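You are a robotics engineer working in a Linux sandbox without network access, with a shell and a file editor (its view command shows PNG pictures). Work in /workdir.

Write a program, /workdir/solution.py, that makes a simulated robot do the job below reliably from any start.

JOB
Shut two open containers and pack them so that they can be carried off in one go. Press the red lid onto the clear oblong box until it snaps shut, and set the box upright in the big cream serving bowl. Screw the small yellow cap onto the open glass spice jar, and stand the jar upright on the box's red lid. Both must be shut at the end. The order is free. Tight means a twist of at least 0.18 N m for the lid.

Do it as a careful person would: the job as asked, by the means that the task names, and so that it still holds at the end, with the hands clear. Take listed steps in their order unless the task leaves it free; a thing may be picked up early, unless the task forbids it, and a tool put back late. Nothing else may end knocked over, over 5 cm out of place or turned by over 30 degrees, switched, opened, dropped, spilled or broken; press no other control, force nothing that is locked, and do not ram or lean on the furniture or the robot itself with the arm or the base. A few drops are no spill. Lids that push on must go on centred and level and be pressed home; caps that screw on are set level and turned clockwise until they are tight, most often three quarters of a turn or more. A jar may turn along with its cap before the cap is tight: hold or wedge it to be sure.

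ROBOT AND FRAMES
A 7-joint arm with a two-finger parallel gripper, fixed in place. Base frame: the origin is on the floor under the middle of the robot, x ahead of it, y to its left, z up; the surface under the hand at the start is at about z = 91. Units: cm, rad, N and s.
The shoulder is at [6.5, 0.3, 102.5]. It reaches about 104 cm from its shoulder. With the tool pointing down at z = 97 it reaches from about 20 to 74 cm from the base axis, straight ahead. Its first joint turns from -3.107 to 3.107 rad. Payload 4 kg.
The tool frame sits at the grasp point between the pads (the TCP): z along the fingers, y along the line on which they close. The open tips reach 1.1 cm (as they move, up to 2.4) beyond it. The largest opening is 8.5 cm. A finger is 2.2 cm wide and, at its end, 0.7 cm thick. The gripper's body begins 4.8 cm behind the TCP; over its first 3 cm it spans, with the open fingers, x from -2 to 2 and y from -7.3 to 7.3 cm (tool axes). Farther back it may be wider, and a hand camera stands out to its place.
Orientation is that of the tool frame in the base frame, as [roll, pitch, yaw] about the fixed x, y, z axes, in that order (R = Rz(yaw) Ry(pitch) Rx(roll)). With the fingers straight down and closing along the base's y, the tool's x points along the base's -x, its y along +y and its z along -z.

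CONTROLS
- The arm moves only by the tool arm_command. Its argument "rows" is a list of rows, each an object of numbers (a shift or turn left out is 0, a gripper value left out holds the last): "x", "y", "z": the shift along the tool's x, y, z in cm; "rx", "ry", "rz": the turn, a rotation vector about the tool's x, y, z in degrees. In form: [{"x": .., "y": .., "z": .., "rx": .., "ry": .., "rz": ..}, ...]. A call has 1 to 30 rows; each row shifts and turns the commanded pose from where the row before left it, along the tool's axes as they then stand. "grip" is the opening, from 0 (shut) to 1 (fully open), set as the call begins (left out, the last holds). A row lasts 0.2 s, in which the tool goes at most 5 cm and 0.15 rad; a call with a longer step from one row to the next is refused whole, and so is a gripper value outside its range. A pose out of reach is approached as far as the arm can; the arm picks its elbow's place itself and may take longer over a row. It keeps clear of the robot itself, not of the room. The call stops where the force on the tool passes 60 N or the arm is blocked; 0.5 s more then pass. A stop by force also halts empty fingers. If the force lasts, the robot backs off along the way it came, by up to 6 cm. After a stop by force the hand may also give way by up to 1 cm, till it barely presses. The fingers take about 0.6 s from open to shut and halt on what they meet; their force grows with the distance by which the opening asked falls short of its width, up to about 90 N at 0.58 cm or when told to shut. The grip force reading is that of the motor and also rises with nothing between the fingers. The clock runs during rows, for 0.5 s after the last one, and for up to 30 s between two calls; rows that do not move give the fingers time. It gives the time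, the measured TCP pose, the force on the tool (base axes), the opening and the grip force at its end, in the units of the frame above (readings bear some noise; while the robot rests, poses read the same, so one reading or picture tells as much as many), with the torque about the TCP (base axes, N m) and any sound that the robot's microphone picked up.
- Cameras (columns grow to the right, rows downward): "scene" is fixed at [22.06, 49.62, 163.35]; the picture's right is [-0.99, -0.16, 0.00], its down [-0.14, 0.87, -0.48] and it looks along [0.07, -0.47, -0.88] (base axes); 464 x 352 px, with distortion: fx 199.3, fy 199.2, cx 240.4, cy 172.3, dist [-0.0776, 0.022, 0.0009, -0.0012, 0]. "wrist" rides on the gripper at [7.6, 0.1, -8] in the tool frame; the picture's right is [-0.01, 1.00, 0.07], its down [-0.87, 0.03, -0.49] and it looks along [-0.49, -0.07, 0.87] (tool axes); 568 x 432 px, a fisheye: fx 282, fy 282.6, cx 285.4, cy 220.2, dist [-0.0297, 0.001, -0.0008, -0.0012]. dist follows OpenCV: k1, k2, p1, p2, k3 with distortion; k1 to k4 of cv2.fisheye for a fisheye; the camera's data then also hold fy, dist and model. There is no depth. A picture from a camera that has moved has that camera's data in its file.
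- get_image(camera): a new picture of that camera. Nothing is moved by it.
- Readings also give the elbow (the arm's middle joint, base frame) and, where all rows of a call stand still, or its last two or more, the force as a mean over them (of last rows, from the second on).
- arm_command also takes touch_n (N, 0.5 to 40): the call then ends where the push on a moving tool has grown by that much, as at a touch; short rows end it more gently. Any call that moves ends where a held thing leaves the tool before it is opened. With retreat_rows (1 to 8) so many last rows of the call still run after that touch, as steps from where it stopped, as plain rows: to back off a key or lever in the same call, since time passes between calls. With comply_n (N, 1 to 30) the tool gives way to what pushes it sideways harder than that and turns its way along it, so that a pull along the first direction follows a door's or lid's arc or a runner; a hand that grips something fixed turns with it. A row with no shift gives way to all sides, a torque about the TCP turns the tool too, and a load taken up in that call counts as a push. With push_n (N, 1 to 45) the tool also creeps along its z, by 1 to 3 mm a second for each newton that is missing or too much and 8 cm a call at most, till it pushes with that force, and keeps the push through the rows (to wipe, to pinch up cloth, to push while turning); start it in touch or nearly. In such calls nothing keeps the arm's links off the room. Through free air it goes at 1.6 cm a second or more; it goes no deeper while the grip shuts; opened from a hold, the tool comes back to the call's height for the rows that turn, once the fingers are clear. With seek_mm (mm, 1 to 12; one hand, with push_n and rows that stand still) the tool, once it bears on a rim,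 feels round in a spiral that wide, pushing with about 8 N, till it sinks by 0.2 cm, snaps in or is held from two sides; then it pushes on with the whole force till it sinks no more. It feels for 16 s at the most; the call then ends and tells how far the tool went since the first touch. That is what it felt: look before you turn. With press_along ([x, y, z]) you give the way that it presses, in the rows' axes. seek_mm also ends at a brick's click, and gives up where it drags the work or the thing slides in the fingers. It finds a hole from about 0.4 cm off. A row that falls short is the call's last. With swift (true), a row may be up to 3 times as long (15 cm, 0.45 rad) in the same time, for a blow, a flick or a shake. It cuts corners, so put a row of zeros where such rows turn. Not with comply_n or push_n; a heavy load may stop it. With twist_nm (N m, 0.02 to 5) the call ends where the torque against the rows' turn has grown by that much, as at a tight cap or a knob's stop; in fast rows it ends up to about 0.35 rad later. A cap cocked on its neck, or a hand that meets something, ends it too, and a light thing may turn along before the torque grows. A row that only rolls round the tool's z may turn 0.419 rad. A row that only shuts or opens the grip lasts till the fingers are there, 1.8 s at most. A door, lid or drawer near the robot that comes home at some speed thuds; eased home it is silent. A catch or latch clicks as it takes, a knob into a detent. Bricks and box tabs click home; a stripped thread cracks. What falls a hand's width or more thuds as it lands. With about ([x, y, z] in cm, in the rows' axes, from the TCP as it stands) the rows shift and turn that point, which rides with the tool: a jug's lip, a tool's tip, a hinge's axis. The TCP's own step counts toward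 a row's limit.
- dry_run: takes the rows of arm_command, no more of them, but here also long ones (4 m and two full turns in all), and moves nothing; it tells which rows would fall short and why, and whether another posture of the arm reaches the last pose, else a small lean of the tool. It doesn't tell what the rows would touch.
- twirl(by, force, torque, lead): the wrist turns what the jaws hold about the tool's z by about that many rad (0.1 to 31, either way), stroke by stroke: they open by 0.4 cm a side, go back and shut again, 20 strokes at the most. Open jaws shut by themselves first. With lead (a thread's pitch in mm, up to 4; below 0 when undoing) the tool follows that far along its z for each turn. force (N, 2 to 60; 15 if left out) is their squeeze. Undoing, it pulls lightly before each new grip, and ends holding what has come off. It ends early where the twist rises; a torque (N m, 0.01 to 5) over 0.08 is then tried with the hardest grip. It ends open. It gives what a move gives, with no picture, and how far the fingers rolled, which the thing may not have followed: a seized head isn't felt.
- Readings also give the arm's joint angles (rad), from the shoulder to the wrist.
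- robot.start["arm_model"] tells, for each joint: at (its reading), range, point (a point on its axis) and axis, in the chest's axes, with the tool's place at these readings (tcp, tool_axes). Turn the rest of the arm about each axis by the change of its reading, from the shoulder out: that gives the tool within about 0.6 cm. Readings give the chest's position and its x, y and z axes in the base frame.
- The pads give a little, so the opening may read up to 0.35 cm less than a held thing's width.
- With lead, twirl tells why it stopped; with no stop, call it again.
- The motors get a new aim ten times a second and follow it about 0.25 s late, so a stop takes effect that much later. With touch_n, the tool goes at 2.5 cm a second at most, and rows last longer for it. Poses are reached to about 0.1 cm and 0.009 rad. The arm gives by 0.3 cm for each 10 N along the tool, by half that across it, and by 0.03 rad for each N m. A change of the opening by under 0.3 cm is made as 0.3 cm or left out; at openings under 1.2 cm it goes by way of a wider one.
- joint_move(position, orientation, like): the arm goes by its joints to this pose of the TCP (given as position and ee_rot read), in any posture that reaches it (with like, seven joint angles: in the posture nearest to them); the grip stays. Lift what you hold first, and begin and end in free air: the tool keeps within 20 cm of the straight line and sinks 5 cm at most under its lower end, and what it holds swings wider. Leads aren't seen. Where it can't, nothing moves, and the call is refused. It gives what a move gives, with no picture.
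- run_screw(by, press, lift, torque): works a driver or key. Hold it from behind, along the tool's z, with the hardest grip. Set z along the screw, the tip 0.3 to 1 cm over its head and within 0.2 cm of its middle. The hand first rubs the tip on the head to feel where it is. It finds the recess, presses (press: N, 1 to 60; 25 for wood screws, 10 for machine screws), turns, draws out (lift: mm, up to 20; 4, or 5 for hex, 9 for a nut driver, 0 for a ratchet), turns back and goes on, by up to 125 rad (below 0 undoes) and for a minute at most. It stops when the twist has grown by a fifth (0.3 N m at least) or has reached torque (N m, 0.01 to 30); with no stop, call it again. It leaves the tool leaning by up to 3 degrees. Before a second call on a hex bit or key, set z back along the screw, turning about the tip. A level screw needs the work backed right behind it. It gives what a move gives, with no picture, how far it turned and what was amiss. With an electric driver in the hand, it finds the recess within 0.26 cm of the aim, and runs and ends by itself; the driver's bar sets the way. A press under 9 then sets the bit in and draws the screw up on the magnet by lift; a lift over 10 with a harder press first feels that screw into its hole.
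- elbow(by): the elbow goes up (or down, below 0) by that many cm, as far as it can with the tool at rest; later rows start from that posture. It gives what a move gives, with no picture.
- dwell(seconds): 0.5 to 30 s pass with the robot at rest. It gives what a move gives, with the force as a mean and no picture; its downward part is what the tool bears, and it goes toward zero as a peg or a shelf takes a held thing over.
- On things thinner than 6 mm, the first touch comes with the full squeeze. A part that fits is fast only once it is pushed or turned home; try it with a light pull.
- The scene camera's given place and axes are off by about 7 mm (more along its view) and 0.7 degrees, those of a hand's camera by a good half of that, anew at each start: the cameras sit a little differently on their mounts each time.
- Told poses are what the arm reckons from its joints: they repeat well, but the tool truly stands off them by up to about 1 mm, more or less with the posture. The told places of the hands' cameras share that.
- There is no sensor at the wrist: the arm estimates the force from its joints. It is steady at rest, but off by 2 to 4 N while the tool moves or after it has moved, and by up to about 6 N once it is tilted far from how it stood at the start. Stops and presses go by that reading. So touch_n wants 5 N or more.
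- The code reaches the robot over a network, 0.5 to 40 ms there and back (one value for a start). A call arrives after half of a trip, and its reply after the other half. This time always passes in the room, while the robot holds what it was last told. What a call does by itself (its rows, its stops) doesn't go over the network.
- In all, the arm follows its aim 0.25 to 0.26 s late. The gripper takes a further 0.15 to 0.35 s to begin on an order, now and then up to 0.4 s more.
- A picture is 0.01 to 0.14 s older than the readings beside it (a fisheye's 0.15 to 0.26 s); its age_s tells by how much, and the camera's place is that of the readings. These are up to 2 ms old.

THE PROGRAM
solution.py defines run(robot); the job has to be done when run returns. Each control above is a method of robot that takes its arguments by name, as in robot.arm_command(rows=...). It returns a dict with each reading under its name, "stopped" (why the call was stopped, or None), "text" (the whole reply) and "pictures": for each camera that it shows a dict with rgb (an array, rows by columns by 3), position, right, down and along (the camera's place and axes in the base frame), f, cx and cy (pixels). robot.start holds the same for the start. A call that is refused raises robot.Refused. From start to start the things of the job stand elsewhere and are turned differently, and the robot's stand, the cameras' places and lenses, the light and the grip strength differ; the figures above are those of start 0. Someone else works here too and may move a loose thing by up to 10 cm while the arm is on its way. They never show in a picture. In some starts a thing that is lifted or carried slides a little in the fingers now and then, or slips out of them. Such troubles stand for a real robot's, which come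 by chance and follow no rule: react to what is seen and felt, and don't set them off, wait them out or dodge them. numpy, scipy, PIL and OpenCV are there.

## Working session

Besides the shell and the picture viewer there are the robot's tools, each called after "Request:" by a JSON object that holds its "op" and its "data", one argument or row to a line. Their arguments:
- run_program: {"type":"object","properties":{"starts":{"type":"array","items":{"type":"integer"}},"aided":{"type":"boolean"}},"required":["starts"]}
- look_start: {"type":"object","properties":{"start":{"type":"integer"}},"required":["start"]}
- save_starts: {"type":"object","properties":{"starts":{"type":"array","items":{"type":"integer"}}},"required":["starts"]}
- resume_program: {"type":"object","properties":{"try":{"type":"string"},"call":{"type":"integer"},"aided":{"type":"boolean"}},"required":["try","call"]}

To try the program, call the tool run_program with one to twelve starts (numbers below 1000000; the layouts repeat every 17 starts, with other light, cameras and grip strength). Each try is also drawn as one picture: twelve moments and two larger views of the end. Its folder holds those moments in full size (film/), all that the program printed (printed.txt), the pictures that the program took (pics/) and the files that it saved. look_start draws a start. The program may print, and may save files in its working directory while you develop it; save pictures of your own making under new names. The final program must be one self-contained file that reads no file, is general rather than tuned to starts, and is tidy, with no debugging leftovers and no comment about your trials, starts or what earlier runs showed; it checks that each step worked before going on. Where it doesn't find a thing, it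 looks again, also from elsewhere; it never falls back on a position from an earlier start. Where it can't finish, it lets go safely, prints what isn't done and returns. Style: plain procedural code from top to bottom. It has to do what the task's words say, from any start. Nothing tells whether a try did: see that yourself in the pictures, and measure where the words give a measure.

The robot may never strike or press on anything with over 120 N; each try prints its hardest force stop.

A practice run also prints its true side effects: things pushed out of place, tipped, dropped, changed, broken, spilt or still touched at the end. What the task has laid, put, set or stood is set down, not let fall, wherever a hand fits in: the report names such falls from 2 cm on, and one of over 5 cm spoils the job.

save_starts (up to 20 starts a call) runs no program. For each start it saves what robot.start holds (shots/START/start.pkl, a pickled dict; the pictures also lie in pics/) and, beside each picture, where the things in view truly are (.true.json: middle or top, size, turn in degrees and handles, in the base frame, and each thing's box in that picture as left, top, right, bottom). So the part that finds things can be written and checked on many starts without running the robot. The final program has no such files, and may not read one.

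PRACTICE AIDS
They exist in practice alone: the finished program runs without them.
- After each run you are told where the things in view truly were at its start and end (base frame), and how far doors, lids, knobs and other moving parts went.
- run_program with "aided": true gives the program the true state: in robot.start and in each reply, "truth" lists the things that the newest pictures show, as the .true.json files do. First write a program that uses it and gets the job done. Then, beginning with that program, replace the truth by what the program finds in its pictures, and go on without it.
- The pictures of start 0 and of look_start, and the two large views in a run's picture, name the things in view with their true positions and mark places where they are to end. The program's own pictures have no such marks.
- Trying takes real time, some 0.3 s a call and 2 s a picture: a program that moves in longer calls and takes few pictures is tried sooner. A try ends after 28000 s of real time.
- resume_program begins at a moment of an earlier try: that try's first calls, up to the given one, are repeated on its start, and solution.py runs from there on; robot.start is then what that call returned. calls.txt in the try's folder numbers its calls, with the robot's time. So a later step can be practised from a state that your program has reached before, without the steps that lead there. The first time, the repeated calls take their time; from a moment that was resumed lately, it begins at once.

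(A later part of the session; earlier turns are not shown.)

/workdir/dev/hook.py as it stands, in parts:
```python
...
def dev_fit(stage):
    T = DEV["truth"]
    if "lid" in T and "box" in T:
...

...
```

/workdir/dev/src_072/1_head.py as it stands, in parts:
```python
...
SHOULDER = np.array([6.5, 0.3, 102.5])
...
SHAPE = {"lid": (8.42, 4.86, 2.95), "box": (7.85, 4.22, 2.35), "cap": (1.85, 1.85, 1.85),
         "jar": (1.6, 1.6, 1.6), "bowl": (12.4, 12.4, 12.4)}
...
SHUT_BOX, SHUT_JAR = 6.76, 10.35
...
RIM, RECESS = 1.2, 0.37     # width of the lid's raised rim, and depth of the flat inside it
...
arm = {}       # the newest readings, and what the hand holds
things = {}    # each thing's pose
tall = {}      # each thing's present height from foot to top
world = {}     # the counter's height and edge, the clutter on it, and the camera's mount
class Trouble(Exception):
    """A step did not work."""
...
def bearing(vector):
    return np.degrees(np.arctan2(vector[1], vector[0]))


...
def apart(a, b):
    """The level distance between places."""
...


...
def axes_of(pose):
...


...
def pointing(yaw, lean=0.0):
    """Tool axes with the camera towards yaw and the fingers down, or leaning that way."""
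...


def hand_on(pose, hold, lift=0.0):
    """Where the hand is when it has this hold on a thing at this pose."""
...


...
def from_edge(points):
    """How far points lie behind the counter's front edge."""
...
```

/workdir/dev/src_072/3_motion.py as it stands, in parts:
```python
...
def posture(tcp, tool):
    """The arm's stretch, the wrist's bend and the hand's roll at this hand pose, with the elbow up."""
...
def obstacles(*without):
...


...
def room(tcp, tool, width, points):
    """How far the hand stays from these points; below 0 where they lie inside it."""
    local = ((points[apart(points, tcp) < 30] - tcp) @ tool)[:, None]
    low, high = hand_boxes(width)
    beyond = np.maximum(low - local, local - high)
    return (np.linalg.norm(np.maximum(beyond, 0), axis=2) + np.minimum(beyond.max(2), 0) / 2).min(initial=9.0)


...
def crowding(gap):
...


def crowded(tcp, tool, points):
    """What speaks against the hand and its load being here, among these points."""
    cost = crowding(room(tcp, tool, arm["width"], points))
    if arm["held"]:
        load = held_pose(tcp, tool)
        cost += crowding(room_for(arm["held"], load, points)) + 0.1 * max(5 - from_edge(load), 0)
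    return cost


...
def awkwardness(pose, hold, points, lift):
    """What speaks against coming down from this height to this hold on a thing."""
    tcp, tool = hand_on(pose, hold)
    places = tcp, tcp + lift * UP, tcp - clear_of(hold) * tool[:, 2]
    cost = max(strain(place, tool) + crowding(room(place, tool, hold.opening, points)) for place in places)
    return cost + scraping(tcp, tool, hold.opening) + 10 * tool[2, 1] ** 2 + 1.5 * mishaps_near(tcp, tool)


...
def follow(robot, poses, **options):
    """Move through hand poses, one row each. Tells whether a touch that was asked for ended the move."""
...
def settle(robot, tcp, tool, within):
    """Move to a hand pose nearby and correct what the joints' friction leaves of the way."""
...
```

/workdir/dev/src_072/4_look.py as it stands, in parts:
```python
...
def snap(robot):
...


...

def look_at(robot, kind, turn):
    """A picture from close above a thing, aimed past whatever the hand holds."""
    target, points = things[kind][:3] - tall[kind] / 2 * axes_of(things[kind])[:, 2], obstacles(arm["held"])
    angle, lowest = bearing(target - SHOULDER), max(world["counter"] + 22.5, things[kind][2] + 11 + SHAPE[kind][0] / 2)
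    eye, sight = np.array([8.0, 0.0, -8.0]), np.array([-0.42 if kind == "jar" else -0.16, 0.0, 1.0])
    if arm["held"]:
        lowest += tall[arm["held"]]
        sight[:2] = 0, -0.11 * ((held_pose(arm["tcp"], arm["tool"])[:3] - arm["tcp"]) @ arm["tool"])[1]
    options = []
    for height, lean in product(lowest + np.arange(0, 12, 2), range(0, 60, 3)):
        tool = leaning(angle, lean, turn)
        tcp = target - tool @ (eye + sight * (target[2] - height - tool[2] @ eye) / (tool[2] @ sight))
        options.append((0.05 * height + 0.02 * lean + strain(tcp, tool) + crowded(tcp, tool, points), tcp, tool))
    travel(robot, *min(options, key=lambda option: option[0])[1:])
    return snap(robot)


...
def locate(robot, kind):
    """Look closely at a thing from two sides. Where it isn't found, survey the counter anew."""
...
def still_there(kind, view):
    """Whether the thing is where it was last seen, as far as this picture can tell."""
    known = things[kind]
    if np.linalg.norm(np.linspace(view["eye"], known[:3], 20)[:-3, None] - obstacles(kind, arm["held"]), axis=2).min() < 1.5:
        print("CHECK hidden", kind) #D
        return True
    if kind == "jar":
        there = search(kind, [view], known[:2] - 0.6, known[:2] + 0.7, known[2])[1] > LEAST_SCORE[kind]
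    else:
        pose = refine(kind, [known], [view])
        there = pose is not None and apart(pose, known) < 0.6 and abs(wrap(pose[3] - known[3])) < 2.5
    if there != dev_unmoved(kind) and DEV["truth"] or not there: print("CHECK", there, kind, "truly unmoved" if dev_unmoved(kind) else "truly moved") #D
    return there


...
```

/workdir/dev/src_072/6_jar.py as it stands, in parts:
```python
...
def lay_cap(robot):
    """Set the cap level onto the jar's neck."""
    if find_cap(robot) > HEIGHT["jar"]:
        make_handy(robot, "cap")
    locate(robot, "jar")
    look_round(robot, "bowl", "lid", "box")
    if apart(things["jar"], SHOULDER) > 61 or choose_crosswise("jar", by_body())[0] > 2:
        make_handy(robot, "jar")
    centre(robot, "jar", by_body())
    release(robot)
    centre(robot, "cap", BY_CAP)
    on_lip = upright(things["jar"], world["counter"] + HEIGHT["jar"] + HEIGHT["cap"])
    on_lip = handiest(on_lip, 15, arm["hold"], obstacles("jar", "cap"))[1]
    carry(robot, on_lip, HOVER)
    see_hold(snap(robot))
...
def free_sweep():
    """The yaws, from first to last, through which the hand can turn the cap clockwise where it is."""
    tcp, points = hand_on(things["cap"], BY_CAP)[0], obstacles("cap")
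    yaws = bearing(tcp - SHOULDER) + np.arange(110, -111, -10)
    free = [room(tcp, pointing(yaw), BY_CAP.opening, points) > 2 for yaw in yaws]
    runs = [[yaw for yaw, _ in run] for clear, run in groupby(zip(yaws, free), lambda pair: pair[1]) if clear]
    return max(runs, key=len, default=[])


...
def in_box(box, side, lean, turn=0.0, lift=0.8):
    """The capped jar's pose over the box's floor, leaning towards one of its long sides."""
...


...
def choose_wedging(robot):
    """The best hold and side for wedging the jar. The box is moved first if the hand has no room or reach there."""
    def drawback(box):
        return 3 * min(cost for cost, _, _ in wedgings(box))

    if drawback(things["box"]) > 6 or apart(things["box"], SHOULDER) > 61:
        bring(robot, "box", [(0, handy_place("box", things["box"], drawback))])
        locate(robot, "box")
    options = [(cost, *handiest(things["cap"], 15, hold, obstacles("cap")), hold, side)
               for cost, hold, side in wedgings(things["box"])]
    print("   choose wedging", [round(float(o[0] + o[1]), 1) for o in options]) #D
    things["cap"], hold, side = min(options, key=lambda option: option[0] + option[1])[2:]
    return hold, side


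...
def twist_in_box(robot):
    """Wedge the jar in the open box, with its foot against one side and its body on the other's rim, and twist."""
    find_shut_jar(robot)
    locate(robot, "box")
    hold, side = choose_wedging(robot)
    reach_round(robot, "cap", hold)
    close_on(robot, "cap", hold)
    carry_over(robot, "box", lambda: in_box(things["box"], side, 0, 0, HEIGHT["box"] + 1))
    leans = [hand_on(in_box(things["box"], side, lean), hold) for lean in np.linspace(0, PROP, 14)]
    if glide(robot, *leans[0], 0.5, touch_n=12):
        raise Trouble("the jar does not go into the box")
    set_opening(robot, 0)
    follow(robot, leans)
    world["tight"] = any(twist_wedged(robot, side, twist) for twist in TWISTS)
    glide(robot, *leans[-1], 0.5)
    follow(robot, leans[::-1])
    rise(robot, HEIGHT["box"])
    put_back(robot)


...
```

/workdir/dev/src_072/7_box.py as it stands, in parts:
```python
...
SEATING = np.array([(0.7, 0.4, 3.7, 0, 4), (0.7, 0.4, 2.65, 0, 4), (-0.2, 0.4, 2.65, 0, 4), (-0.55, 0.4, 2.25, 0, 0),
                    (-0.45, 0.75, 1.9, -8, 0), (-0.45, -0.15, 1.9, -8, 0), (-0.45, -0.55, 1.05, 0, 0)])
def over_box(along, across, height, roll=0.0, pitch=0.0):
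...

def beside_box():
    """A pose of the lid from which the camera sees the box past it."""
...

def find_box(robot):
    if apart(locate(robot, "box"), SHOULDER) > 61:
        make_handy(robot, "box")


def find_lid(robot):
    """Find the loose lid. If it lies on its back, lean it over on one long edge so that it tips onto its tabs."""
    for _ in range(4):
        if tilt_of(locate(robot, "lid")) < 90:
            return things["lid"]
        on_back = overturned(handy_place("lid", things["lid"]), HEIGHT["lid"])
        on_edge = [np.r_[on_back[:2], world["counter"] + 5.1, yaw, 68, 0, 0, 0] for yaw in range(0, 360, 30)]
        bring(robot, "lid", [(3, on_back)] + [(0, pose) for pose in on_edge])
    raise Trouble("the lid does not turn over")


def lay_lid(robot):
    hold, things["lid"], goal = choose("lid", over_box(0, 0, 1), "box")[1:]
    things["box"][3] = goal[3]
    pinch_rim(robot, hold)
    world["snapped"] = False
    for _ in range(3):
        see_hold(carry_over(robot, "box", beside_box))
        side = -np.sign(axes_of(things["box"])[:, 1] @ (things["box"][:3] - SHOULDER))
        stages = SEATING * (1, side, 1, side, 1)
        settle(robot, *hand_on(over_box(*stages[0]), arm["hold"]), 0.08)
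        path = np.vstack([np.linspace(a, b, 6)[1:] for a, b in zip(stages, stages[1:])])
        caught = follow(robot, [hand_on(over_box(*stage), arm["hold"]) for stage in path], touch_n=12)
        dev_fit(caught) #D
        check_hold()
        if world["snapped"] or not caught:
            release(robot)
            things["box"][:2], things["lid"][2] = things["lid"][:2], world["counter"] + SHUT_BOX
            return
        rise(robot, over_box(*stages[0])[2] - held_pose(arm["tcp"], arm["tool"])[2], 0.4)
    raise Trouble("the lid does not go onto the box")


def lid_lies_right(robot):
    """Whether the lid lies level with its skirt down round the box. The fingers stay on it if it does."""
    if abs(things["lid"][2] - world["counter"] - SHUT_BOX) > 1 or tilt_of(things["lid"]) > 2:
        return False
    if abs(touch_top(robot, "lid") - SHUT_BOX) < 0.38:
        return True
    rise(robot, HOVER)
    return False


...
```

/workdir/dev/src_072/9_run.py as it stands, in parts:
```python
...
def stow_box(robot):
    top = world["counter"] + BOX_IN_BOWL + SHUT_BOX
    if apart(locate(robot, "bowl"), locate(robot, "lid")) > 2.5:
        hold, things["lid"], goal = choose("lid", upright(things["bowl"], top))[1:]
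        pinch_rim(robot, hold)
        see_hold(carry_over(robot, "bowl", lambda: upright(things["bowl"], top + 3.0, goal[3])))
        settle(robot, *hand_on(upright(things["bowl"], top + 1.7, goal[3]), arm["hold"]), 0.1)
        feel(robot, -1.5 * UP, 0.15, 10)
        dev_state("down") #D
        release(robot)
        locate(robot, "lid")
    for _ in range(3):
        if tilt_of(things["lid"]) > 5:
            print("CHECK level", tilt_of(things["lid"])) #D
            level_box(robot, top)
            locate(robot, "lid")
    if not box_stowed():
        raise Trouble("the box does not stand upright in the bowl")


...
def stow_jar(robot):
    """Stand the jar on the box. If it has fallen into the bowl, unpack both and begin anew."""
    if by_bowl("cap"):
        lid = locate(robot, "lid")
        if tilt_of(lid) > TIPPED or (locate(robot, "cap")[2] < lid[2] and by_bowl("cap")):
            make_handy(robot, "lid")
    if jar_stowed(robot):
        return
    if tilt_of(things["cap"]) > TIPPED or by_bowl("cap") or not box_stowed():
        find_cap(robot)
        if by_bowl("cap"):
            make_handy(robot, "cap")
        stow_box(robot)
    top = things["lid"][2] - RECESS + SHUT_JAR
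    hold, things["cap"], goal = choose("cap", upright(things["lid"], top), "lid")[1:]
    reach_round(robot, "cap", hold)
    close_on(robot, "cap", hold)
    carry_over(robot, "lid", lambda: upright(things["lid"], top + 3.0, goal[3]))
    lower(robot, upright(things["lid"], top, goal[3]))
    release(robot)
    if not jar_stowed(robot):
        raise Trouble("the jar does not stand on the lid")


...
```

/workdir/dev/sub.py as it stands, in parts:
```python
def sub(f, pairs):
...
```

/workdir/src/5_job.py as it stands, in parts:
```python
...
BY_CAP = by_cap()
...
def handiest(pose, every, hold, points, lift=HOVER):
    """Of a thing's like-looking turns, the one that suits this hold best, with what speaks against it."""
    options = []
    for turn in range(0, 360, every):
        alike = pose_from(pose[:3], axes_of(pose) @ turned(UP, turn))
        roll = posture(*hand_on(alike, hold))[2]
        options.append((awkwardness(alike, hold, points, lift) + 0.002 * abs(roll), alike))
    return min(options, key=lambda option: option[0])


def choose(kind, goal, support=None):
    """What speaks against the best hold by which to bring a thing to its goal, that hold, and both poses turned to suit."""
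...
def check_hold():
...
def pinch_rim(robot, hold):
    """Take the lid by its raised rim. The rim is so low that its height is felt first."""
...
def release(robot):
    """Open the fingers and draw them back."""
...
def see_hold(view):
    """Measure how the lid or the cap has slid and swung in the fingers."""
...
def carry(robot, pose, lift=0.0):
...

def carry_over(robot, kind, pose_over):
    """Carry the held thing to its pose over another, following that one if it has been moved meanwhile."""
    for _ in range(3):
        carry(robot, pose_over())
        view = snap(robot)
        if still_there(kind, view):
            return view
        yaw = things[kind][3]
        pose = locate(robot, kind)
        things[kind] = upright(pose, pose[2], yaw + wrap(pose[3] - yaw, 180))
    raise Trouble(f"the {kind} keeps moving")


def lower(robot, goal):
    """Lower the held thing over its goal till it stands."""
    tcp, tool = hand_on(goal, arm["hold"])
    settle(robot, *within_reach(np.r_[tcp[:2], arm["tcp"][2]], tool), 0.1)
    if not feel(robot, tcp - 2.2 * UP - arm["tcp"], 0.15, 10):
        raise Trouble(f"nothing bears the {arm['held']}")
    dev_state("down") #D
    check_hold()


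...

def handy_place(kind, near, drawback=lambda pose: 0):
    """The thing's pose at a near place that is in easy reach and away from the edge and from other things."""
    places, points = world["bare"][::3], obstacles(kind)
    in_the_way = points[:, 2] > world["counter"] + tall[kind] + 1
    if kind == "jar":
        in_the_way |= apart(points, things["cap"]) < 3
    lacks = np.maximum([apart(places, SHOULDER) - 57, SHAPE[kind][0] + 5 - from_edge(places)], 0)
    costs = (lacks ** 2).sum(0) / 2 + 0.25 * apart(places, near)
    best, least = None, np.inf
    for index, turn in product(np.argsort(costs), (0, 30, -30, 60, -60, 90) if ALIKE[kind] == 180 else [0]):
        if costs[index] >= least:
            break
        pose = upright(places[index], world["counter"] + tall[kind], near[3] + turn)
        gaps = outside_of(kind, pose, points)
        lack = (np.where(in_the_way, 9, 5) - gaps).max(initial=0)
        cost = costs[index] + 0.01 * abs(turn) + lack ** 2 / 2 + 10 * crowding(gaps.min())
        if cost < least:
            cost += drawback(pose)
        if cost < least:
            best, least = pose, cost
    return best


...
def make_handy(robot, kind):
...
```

```bash
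cd /workdir && grep "MOVED box" runs/072_start59/log.txt | cut -c1-140; cat > dev/e.py <<'EOF'
import sys; sys.path.insert(0,'dev')
from sub import sub
sub('src/3_motion.py',[('''"""How far the hand stays from these points; below 0 where they lie inside it."""''','''"""How far the gripper and the rest of the hand stay from these points; below 0 where those lie inside."""'''),
("""    return (np.linalg.norm(np.maximum(beyond, 0), axis=2) + np.minimum(beyond.max(2), 0) / 2).min(initial=9.0)
""","""    gaps = np.linalg.norm(np.maximum(beyond, 0), axis=2) + np.minimum(beyond.max(2), 0) / 2
    return gaps[:, :2].min(initial=9.0), gaps[:, 2:].min(initial=9.0)
"""),
("""cost = crowding(room(tcp, tool, arm["width"], points))""","""cost = sum(map(crowding, room(tcp, tool, arm["width"], points)))"""),
("crowding(room(place, tool, hold.opening, points)) for","sum(map(crowding, room(place, tool, hold.opening, points))) for")])
sub('src/4_look.py',[(("def look_at(","    options = []"),'''def look_at(robot, kind, turn):
    """A picture from close above a thing."""
    target, points = things[kind][:3] - tall[kind] / 2 * axes_of(things[kind])[:, 2], obstacles()
    angle, lowest = bearing(target - SHOULDER), max(world["counter"] + 22.5, things[kind][2] + 11 + SHAPE[kind][0] / 2)
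    eye, sight = np.array([8.0, 0.0, -8.0]), np.array([-0.42 if kind == "jar" else -0.16, 0.0, 1.0])
'''),
("""        there = pose is not None and apart(pose, known) < 0.6 and""","""        play = 1.2 if kind == "bowl" else 0.6
        there = pose is not None and apart(pose, known) < play and""")])
sub('src/5_job.py',[(("def carry_over(","def lower("),'''def carry_over(robot, kind, pose):
    """Carry the held thing to a pose over another, and see that this one has not been moved meanwhile."""
    carry(robot, pose)
    view = snap(robot)
    if not still_there(kind, view):
        raise Trouble(f"the {kind} has moved")
    return view


'''),
("""        roll = posture(*hand_on(alike, hold))[2]
        options.append((awkwardness(alike, hold, points, lift) + 0.002 * abs(roll), alike))
""","""        tcp, tool = hand_on(alike, hold)
        towards_edge = max(tcp[0] - alike[0], 0) * (hold.width == RIM)
        cost = awkwardness(alike, hold, points, lift) + 0.002 * abs(posture(tcp, tool)[2]) + 0.1 * towards_edge
        options.append((cost, alike))
"""),
("def handy_place(",'''def unhandy(kind):
    """Whether a thing stands too far off, or too near the edge, to be worked on."""
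    return apart(things[kind], SHOULDER) > 61 or from_edge(things[kind]) < SHAPE[kind][1] + 2.5


def handy_place(''')])
sub('src/6_jar.py',[("""if apart(things["jar"], SHOULDER) > 61 or""","""if unhandy("jar") or"""),
("""apart(things["box"], SHOULDER) > 61:""","""unhandy("box"):"""),
("[room(tcp, pointing(yaw), BY_CAP.opening, points) > 2","[min(room(tcp, pointing(yaw), BY_CAP.opening, points)) > 2"),
("lambda: in_box(","in_box(")])
sub('src/7_box.py',[(("def find_box(","def find_lid"),""),
(("def lay_lid(","def lid_lies_right"),'''def lay_lid(robot):
    hold, things["lid"], goal = choose("lid", over_box(0, 0, 1), "box")[1:]
    things["box"][3] = goal[3]
    pinch_rim(robot, hold)
    world["snapped"] = False
    see_hold(carry_over(robot, "box", beside_box()))
    side = -np.sign(axes_of(things["box"])[:, 1] @ (things["box"][:3] - SHOULDER))
    stages = SEATING * (1, side, 1, side, 1)
    settle(robot, *hand_on(over_box(*stages[0]), arm["hold"]), 0.08)
    path = np.vstack([np.linspace(a, b, 6)[1:] for a, b in zip(stages, stages[1:])])
    caught = follow(robot, [hand_on(over_box(*stage), arm["hold"]) for stage in path], touch_n=12)
    dev_fit(caught) #D
    check_hold()
    if caught and not world["snapped"]:
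        raise Trouble("the lid does not go onto the box")
    release(robot)
    things["box"][:2], things["lid"][2] = things["lid"][:2], world["counter"] + SHUT_BOX


'''),
("""        find_box(robot)
""","""        locate(robot, "box")
        if unhandy("box"):
            make_handy(robot, "box")
""")])
sub('src/9_run.py',[('''"bowl", lambda: upright''','''"bowl", upright'''),('''"lid", lambda: upright''','''"lid", upright''')])
EOF
python dev/e.py; dev/build.sh dev; cat runs/06[012]*/log.txt runs/072*/log.txt | grep -c "stage True"; cat runs/06[012]*/log.txt runs/072*/log.txt | grep -c "stage False"
```

```text
   MOVED box [54.9, 5.1, 94.7] 122.0 -> [48.0, 15.2, 94.7] 141.0 0 t 442.2 tcp [ 58.74  -1.9  111.08]
1656 solution.py
1
41
```

Request:
{"op": "run_program", "data": {
  "starts": [59,79,80,81,82,83,84,85,86,87,88,89],
  "aided": true
}}

```text
start 59: the program ran to its end; ended at 1444 s after 638 calls; force stops 0; side effects: food box/cap on the floor; picture: runs/073_start59/film.png
truly, at the start (base frame, cm): food box middle [54.9, 5.1, 94.7], turned 122.0 degrees; serving bowl top [53.9, -28.8, 92.4], turned -19.0 degrees; cumin jar middle [72.9, -4.1, 96.6], turned -131.0 degrees; lid middle [55.3, 24.8, 93.5], turned -90.0 degrees; lid middle [46.5, -6.2, 92.5], turned -113.0 degrees; pepper mill head middle [71.7, 18.4, 105.9], turned to 0.0 degrees (shut 0.0, open 360.0); pepper mill middle [71.7, 18.4, 97.6], turned -135.0 degrees
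truly, at the end (base frame, cm): food box middle [54.7, 4.9, 94.7], turned 118.0 degrees; serving bowl top [53.9, -28.8, 92.4], turned -19.0 degrees; cumin jar middle [63.1, -9.0, 96.6], turned 15.0 degrees; lid middle [21.1, 24.2, 1.5], turned 3.0 degrees; pepper mill head middle [71.7, 18.4, 105.9], turned to 0.0 degrees (shut 0.0, open 360.0); pepper mill middle [71.7, 18.4, 97.6], turned -135.0 degrees; lid middle [63.1, -9.0, 101.1], turned 78.0 degrees; potato masher middle [75.4, 32.1, 94.6], turned 111.0 degrees
truly, parts that move: pepper mill head turns from 0 (shut) to 360 (open) degrees: 0 at the start, 0 to 0 on the way, 0 at the end; citrus press lever turns from 143 (shut) to 0 (open) degrees: -0 at the start, -0 to -0 on the way, -0 at the end
TROUBLE shut_box stopped in row 24: the held thing left the tool
CHECK tilted lid [57.18 22.39 91.86] 176 {'centre': [57.1, 22.5, 92.5], 'yaw': 168.0, 'tilt': 180, }
TROUBLE shut_box the lid slipped out of the fingers
CHECK tilted lid [57.1  22.18 91.37] 179 {'centre': [57.1, 22.2, 92.5], 'yaw': 168.0, 'tilt': 180, }
CHECK tilted lid [54.04 34.94 91.42] 179 {'centre': [53.9, 35.0, 92.5], 'yaw': 138.0, 'tilt': 179, }
CHECK tilted lid [54.07 35.03 91.31] 180 {'centre': [54.0, 35.1, 92.5], 'yaw': 138.0, 'tilt': 180, }
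CHECK tilted lid [54.02 35.04 91.45] 180 {'centre': [53.9, 35.1, 92.5], 'yaw': 138.0, 'tilt': 180, }
TROUBLE shut_box the lid does not turn over
CHECK tilted lid [53.89 34.98 91.44] 180 {'centre': [53.9, 35.1, 92.5], 'yaw': 138.0, 'tilt': 180, }
CHECK tilted lid [54.07 34.9  91.42] 180 {'centre': [54.0, 35.0, 92.5], 'yaw': 137.0, 'tilt': 180, }
CHECK tilted lid [54.11 34.95 91.42] 180 {'centre': [54.0, 35.0, 92.5], 'yaw': 138.0, 'tilt': 180, }
CHECK tilted lid [54.09 34.99 91.33] 179 {'centre': [54.0, 35.1, 92.5], 'yaw': 137.0, 'tilt': 180, }
TROUBLE shut_box the lid does not turn over
CHECK tilted lid [54.06 34.93 91.41] 180 {'centre': [54.0, 35.0, 92.5], 'yaw': 137.0, 'tilt': 180, }
CHECK tilted lid [54.03 35.11 91.48] 180 {'centre': [54.0, 35.2, 92.5], 'yaw': 137.0, 'tilt': 180, }
CHECK tilted lid [54.09 35.03 91.49] 180 {'centre': [54.0, 35.1, 92.5], 'yaw': 137.0, 'tilt': 180, }
CHECK tilted lid [54.04 35.12 91.44] 180 {'centre': [54.0, 35.2, 92.5], 'yaw': 137.0, 'tilt': 180, }
TROUBLE shut_box the lid does not turn over
CHECK tilted lid [54.02 35.   91.51] 180 {'centre': [54.0, 35.1, 92.5], 'yaw': 137.0, 'tilt': 180, }
CHECK tilted lid [53.98 35.06 91.46] 180 {'centre': [54.1, 35.0, 92.5], 'yaw': 137.0, 'tilt': 179, }
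CHECK tilted lid [54.07 34.87 91.38] 179 {'centre': [54.0, 34.9, 92.5], 'yaw': 137.0, 'tilt': 180, }
CHECK tilted lid [54.  34.9 91.5] 180 {'centre': [53.9, 35.0, 92.5], 'yaw': 137.0, 'tilt': 180, }
TROUBLE shut_box the lid does not turn over
CHECK tilted lid [54.06 34.95 91.32] 180 {'centre': [54.0, 35.0, 92.5], 'yaw': 137.0, 'tilt': 180, }
TROUBLE shut_box stopped in row 4: the held thing left the tool
end t 1443.7 pictures 97 cpu 174

start 79: the program ran to its end; ended at 703 s after 306 calls; force stops 0; side effects: none; picture: runs/073_start79/film.png
truly, at the start (base frame, cm): food box middle [53.8, 12.4, 93.2], turned 17.0 degrees; serving bowl top [60.0, -31.8, 91.0], turned -79.0 degrees; cumin jar middle [78.0, -8.5, 95.2], turned -99.0 degrees; lid middle [57.8, 32.8, 92.0], turned -88.0 degrees; pepper mill head middle [68.4, 18.9, 104.5], turned to 0.0 degrees (shut 0.0, open 360.0); pepper mill middle [68.4, 18.9, 96.1], turned -42.0 degrees
truly, at the end (base frame, cm): food box middle [59.9, -31.9, 95.7], turned 1.0 degrees; cumin jar middle [60.4, -31.9, 104.0], turned 32.0 degrees; lid middle [60.0, -31.9, 98.6], turned -179.0 degrees; lid middle [60.4, -31.9, 108.5], turned 124.0 degrees; serving bowl middle [60.0, -31.8, 95.2], turned -79.0 degrees
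truly, parts that move: pepper mill head turns from 0 (shut) to 360 (open) degrees: 0 at the start, 0 to 0 on the way, 0 at the end; citrus press lever turns from 143 (shut) to 0 (open) degrees: -0 at the start, -0 to -0 on the way, -0 at the end
Done.
end t 703.4 pictures 63 cpu 76

start 80: the program ran to its end; ended at 800 s after 346 calls; force stops 0; side effects: none; picture: runs/073_start80/film.png
truly, at the start (base frame, cm): food box middle [55.0, 0.2, 93.8], turned 23.0 degrees; serving bowl top [51.0, -44.5, 91.6], turned -107.0 degrees; cumin jar middle [72.7, -15.8, 95.8], turned 95.0 degrees; lid middle [61.4, 20.5, 92.6], turned -120.0 degrees; lid middle [50.5, -13.4, 91.7], turned -125.0 degrees; serving bowl middle [51.0, -44.5, 95.8], turned -107.0 degrees
truly, at the end (base frame, cm): cumin jar middle [51.0, -44.5, 104.5], turned -160.0 degrees; lid middle [51.0, -44.4, 99.1], turned 2.0 degrees; lid middle [51.1, -44.6, 109.0], turned 116.0 degrees; serving bowl middle [51.0, -44.5, 95.8], turned -107.0 degrees
truly, parts that move: pepper mill head turns from 0 (shut) to 360 (open) degrees: 0 at the start, 0 to 0 on the way, 0 at the end; citrus press lever turns from 143 (shut) to 0 (open) degrees: -0 at the start, -0 to -0 on the way, -0 at the end
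TROUBLE tighten stopped in row 4: the held thing left the tool
Done.
end t 800.0 pictures 72 cpu 86

start 81: the program ran to its end; ended at 1007 s after 446 calls; force stops 0; side effects: none; picture: runs/073_start81/film.png
truly, at the start (base frame, cm): food box middle [63.1, 1.2, 93.0], turned -13.0 degrees; serving bowl top [54.7, -30.8, 90.8], turned -1.0 degrees; cumin jar middle [49.7, -0.8, 95.0], turned -105.0 degrees; lid middle [61.8, 21.8, 91.9], turned -68.0 degrees; serving bowl middle [54.7, -30.8, 95.0], turned -1.0 degrees; lid middle [58.4, -13.6, 90.9], turned -129.0 degrees; salt shaker middle [77.0, -2.1, 94.4], turned -124.0 degrees
truly, at the end (base frame, cm): food box middle [54.6, -30.7, 95.5], turned 1.0 degrees; cumin jar middle [54.7, -30.9, 103.8], turned 142.0 degrees; lid middle [54.6, -30.7, 98.4], turned 1.0 degrees; lid middle [54.8, -30.9, 108.3], turned -122.0 degrees; serving bowl middle [54.7, -30.8, 95.0], turned -1.0 degrees
truly, parts that move: pepper mill head turns from 0 (shut) to 360 (open) degrees: 0 at the start, 0 to 0 on the way, 0 at the end; citrus press lever turns from 143 (shut) to 0 (open) degrees: -0 at the start, -0 to -0 on the way, -0 at the end
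TROUBLE shut_box stopped in row 20: the held thing left the tool
CHECK tilted lid [62.39  0.28 97.35] 11 {'centre': [62.5, 0.6, 96.6], 'yaw': -14.0, 'tilt': 9, }
TROUBLE shut_box the box has moved
TROUBLE shut_box the box has moved
TROUBLE shut_box stopped in row 8: the held thing left the tool
TROUBLE shut_box the lid has moved
Done.
end t 1007.4 pictures 87 cpu 107

start 82: the program ran to its end; ended at 1076 s after 460 calls; force stops 0; side effects: none; picture: runs/073_start82/film.png
truly, at the start (base frame, cm): food box middle [49.2, 3.4, 94.4], turned 76.0 degrees; cumin jar middle [67.2, -20.8, 96.3], turned -180.0 degrees; lid middle [56.2, 22.1, 93.2], turned -142.0 degrees; serving bowl middle [48.8, -48.8, 96.3], turned -131.0 degrees; lid middle [52.6, -13.9, 92.2], turned -116.0 degrees
truly, at the end (base frame, cm): food box middle [48.6, -48.9, 96.8], turned 0.0 degrees; cumin jar middle [48.7, -48.8, 105.1], turned -25.0 degrees; lid middle [48.7, -48.9, 99.7], turned 180.0 degrees; lid middle [48.9, -48.7, 109.6], turned 55.0 degrees; serving bowl middle [48.8, -48.8, 96.3], turned -131.0 degrees
truly, parts that move: pepper mill head turns from 0 (shut) to 360 (open) degrees: 0 at the start, 0 to 0 on the way, 0 at the end; citrus press lever turns from 143 (shut) to 0 (open) degrees: -0 at the start, -0 to -0 on the way, -0 at the end; kitchen scale tare button slides from 0 (shut) to 2 (open) mm: -0 at the start, -0 to -0 on the way, -0 at the end
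TROUBLE lost sight of lid {'centre': [50.2, 3.6, 97.3], 'yaw': -104.0, 'tilt': 0, }
TROUBLE stow_box stopped in row 1: the held thing left the tool
TROUBLE stow_box stopped in row 3: the held thing left the tool
TROUBLE stow_box stopped in row 3: the held thing left the tool
TROUBLE stow_box stopped in row 1: the held thing left the tool
TROUBLE stow_box stopped in row 4: the held thing left the tool
CHECK tilted lid [47.28  3.73 97.96] 9 {'centre': [47.6, 3.6, 97.3], 'yaw': -86.0, 'tilt': 0, }
Done.
end t 1076.1 pictures 100 cpu 113

start 83: the program ran to its end; ended at 710 s after 314 calls; force stops 0; side effects: none; picture: runs/073_start83/film.png
truly, at the start (base frame, cm): food box middle [51.1, 8.8, 93.9], turned -161.0 degrees; serving bowl top [53.2, -31.2, 91.7], turned 71.0 degrees; cumin jar middle [79.6, -5.7, 95.9], turned 114.0 degrees; lid middle [49.9, 34.0, 92.7], turned -47.0 degrees; lid middle [50.5, -12.6, 91.8], turned -116.0 degrees; pepper mill head middle [64.8, 20.5, 105.2], turned to 0.0 degrees (shut 0.0, open 360.0); salt shaker middle [68.6, 10.9, 95.3], turned -84.0 degrees; pepper mill middle [64.8, 20.5, 96.8], turned -122.0 degrees; serving bowl middle [53.2, -31.2, 95.9], turned 71.0 degrees
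truly, at the end (base frame, cm): food box middle [53.0, -31.2, 96.3], turned -179.0 degrees; cumin jar middle [53.1, -30.9, 104.6], turned -76.0 degrees; lid middle [53.1, -31.2, 99.2], turned -179.0 degrees; lid middle [53.2, -31.0, 109.1], turned -158.0 degrees; serving bowl middle [53.2, -31.2, 95.9], turned 71.0 degrees
truly, parts that move: pepper mill head turns from 0 (shut) to 360 (open) degrees: 0 at the start, 0 to 0 on the way, 0 at the end; citrus press lever turns from 143 (shut) to 0 (open) degrees: -0 at the start, -0 to -0 on the way, -0 at the end
Done.
end t 709.6 pictures 63 cpu 79

start 84: the program ran to its end; ended at 755 s after 347 calls; force stops 0; side effects: none; picture: runs/073_start84/film.png
truly, at the start (base frame, cm): food box middle [72.0, 3.9, 93.9], turned 149.0 degrees; serving bowl top [50.4, -24.5, 91.7], turned -77.0 degrees; cumin jar middle [71.7, -23.2, 95.9], turned -83.0 degrees; lid middle [52.9, 27.9, 92.8], turned -42.0 degrees; lid middle [47.6, -1.4, 91.8], turned -97.0 degrees; pepper mill head middle [66.5, 22.5, 105.2], turned to 0.0 degrees (shut 0.0, open 360.0); pepper mill middle [66.5, 22.5, 96.9], turned -96.0 degrees
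truly, at the end (base frame, cm): food box middle [50.1, -24.6, 96.4], turned -178.0 degrees; cumin jar middle [50.3, -24.3, 104.7], turned -85.0 degrees; lid middle [50.2, -24.5, 99.3], turned 2.0 degrees; lid middle [50.5, -24.3, 109.2], turned -115.0 degrees; serving bowl middle [50.4, -24.5, 95.9], turned -77.0 degrees
truly, parts that move: pepper mill head turns from 0 (shut) to 360 (open) degrees: 0 at the start, 0 to 0 on the way, 0 at the end; kitchen scale tare button slides from 0 (shut) to 2 (open) mm: -0 at the start, -0 to -0 on the way, -0 at the end; citrus press lever turns from 143 (shut) to 0 (open) degrees: -0 at the start, -0 to -0 on the way, -0 at the end
Done.
end t 754.8 pictures 66 cpu 81

start 85: the program ran to its end; ended at 771 s after 357 calls; force stops 0; side effects: none; picture: runs/073_start85/film.png
truly, at the start (base frame, cm): food box middle [70.9, 6.1, 94.0], turned -81.0 degrees; serving bowl top [57.6, -26.8, 91.8], turned 74.0 degrees; cumin jar middle [50.4, 13.0, 96.0], turned -9.0 degrees; lid middle [49.5, 41.2, 92.8], turned -108.0 degrees; lid middle [47.0, -0.4, 91.9], turned -37.0 degrees; pepper mill head middle [64.9, 25.2, 105.3], turned to 0.0 degrees (shut 0.0, open 360.0); pepper mill middle [64.9, 25.2, 96.9], turned -47.0 degrees; salt shaker middle [68.6, 18.7, 95.4], turned -56.0 degrees; serving bowl middle [57.6, -26.8, 96.0], turned 74.0 degrees
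truly, at the end (base frame, cm): food box middle [57.4, -26.7, 96.4], turned -180.0 degrees; cumin jar middle [57.4, -26.7, 104.8], turned 145.0 degrees; lid middle [57.4, -26.7, 99.3], turned -180.0 degrees; lid middle [57.4, -26.7, 109.2], turned -167.0 degrees; serving bowl middle [57.4, -26.7, 96.0], turned 74.0 degrees
truly, parts that move: pepper mill head turns from 0 (shut) to 360 (open) degrees: 0 at the start, 0 to 0 on the way, 0 at the end; kitchen scale tare button slides from 0 (shut) to 2 (open) mm: -0 at the start, -0 to -0 on the way, -0 at the end; citrus press lever turns from 143 (shut) to 0 (open) degrees: -0 at the start, -0 to -0 on the way, -0 at the end
Done.
end t 770.8 pictures 62 cpu 86

start 86: the program ran to its end; ended at 1221 s after 578 calls; force stops 0; side effects: none; picture: runs/073_start86/film.png
truly, at the start (base frame, cm): food box middle [46.9, -0.8, 93.9], turned -48.0 degrees; serving bowl top [48.7, -35.9, 91.6], turned 86.0 degrees; cumin jar middle [72.9, -30.3, 95.8], turned 149.0 degrees; lid middle [48.8, 18.6, 92.7], turned -56.0 degrees; salt shaker middle [64.8, 4.8, 95.2], turned -116.0 degrees; pepper mill head middle [74.0, 10.7, 105.2], turned to 0.0 degrees (shut 0.0, open 360.0); lid middle [45.5, -17.3, 91.7], turned -106.0 degrees; pepper mill middle [74.0, 10.7, 96.8], turned -69.0 degrees
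truly, at the end (base frame, cm): food box middle [48.6, -35.9, 96.3], turned -2.0 degrees; cumin jar middle [48.8, -35.8, 104.6], turned -48.0 degrees; lid middle [48.7, -35.9, 99.2], turned -2.0 degrees; lid middle [48.8, -35.7, 109.1], turned 146.0 degrees; serving bowl middle [48.7, -35.8, 95.8], turned 86.0 degrees
truly, parts that move: pepper mill head turns from 0 (shut) to 360 (open) degrees: 0 at the start, 0 to 0 on the way, 0 at the end; citrus press lever turns from 143 (shut) to 0 (open) degrees: -0 at the start, -0 to -0 on the way, -0 at the end; kitchen scale tare button slides from 0 (shut) to 2 (open) mm: -0 at the start, -0 to -0 on the way, -0 at the end
TROUBLE lay_cap the cap does not go onto the neck
CHECK twist 0.38 no stop 
CHECK twist 0.38 stopped in row 3: the torque grew  
TROUBLE shut_box stopped in row 8: the held thing left the tool
TROUBLE shut_box stopped in row 4: the held thing left the tool
CHECK tilted lid [41.63 16.14 93.53] 14 {'centre': [41.9, 16.2, 92.7], 'yaw': -57.0, 'tilt': 14, }
Done.
end t 1221.3 pictures 93 cpu 111

start 87: the program ran to its end; ended at 676 s after 291 calls; force stops 0; side effects: none; picture: runs/073_start87/film.png
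truly, at the start (base frame, cm): food box middle [53.2, 7.3, 94.3], turned -89.0 degrees; serving bowl top [53.5, -27.3, 92.1], turned -95.0 degrees; cumin jar middle [66.1, -6.3, 96.3], turned -65.0 degrees; lid middle [48.4, 34.8, 93.1], turned -120.0 degrees; serving bowl middle [53.5, -27.3, 96.3], turned -95.0 degrees; lid middle [42.2, -2.1, 92.2], turned -57.0 degrees
truly, at the end (base frame, cm): food box middle [53.3, -27.2, 96.7], turned -179.0 degrees; serving bowl top [53.5, -27.3, 92.1], turned -95.0 degrees; cumin jar middle [53.4, -27.2, 105.1], turned 102.0 degrees; lid middle [53.4, -27.2, 99.6], turned -179.0 degrees; lid middle [53.5, -27.3, 109.5], turned 155.0 degrees; serving bowl middle [53.5, -27.3, 96.3], turned -95.0 degrees; pepper mill head middle [61.0, 18.7, 105.6], turned to 0.0 degrees (shut 0.0, open 360.0)
truly, parts that move: pepper mill head turns from 0 (shut) to 360 (open) degrees: 0 at the start, 0 to 0 on the way, 0 at the end; citrus press lever turns from 143 (shut) to 0 (open) degrees: -0 at the start, -0 to -0 on the way, -0 at the end
Done.
end t 676.1 pictures 60 cpu 79

start 88: the program ran to its end; ended at 930 s after 391 calls; force stops 0; side effects: none; picture: runs/073_start88/film.png
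truly, at the start (base frame, cm): food box middle [49.3, 12.6, 94.7], turned 85.0 degrees; serving bowl top [54.2, -21.2, 92.5], turned 88.0 degrees; cumin jar middle [70.7, 9.2, 96.7], turned 56.0 degrees; lid middle [49.5, 34.3, 93.5], turned -120.0 degrees; serving bowl middle [54.2, -21.2, 96.7], turned 88.0 degrees; lid middle [49.8, -3.1, 92.6], turned -42.0 degrees
truly, at the end (base frame, cm): food box middle [54.0, -21.3, 97.1], turned 1.0 degrees; serving bowl top [54.2, -21.2, 92.5], turned 88.0 degrees; cumin jar middle [54.4, -21.3, 105.5], turned 104.0 degrees; lid middle [54.1, -21.3, 100.0], turned -179.0 degrees; lid middle [54.5, -21.3, 109.9], turned -161.0 degrees; serving bowl middle [54.2, -21.2, 96.7], turned 88.0 degrees
truly, parts that move: pepper mill head turns from 0 (shut) to 360 (open) degrees: 0 at the start, 0 to 0 on the way, 0 at the end; kitchen scale tare button slides from 0 (shut) to 2 (open) mm: -0 at the start, -0 to -0 on the way, -0 at the end; citrus press lever turns from 143 (shut) to 0 (open) degrees: -0 at the start, -0 to -0 on the way, -0 at the end
TROUBLE stow_jar stopped in row 8: the held thing left the tool
CHECK tilted cap [80.27 -2.35 93.87] 89 {'centre': [79.8, -1.7, 93.9], 'yaw': -159.0, 'tilt': 90, }
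CHECK tilted cap [80.25 -2.42 93.84] 89 {'centre': [79.8, -1.7, 93.9], 'yaw': -159.0, 'tilt': 90, }
CHECK tilted cap [80.27 -2.45 93.79] 90 {'centre': [79.8, -1.7, 93.9], 'yaw': -159.0, 'tilt': 90, }
CHECK tilted cap [63.78  4.13 93.63] 90 {'centre': [63.6, 3.4, 93.9], 'yaw': -2.0, 'tilt': 90, }
Done.
end t 930.1 pictures 77 cpu 143

start 89: the program ran to its end; ended at 762 s after 328 calls; force stops 0; side effects: none; picture: runs/073_start89/film.png
truly, at the start (base frame, cm): food box middle [60.2, -2.5, 93.8], turned 91.0 degrees; serving bowl top [47.6, -40.4, 91.6], turned 175.0 degrees; cumin jar middle [70.2, -5.9, 95.8], turned 1.0 degrees; lid middle [42.8, 30.0, 92.6], turned -102.0 degrees; serving bowl middle [47.6, -40.4, 95.8], turned 175.0 degrees; lid middle [50.8, -14.2, 91.7], turned -104.0 degrees
truly, at the end (base frame, cm): cumin jar middle [47.5, -40.4, 104.6], turned 102.0 degrees; lid middle [47.5, -40.4, 99.1], turned -179.0 degrees; lid middle [47.6, -40.4, 109.0], turned 60.0 degrees; serving bowl middle [47.6, -40.4, 95.8], turned 175.0 degrees
truly, parts that move: pepper mill head turns from 0 (shut) to 360 (open) degrees: 0 at the start, 0 to 0 on the way, 0 at the end; citrus press lever turns from 143 (shut) to 0 (open) degrees: -0 at the start, -0 to -0 on the way, -0 at the end
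CHECK twist 0.38 stopped in row 4: the torque grew  
Done.
end t 762.1 pictures 66 cpu 84
```

```bash
cd /workdir && ls && ls runs | tail -15 && cp -r src dev/src_073 && wc -l src/*
```

```text
__pycache__
dev
pics
runs
shots
solution.py
src
start0
072_start76
072_start77
072_start78
073_start59
073_start79
073_start80
073_start81
073_start82
073_start83
073_start84
073_start85
073_start86
073_start87
073_start88
073_start89
  155 src/1_head.py
  324 src/2_vision.py
  207 src/3_motion.py
  189 src/4_look.py
  301 src/5_job.py
  209 src/6_jar.py
   84 src/7_box.py
  109 src/9_run.py
 1578 total
```

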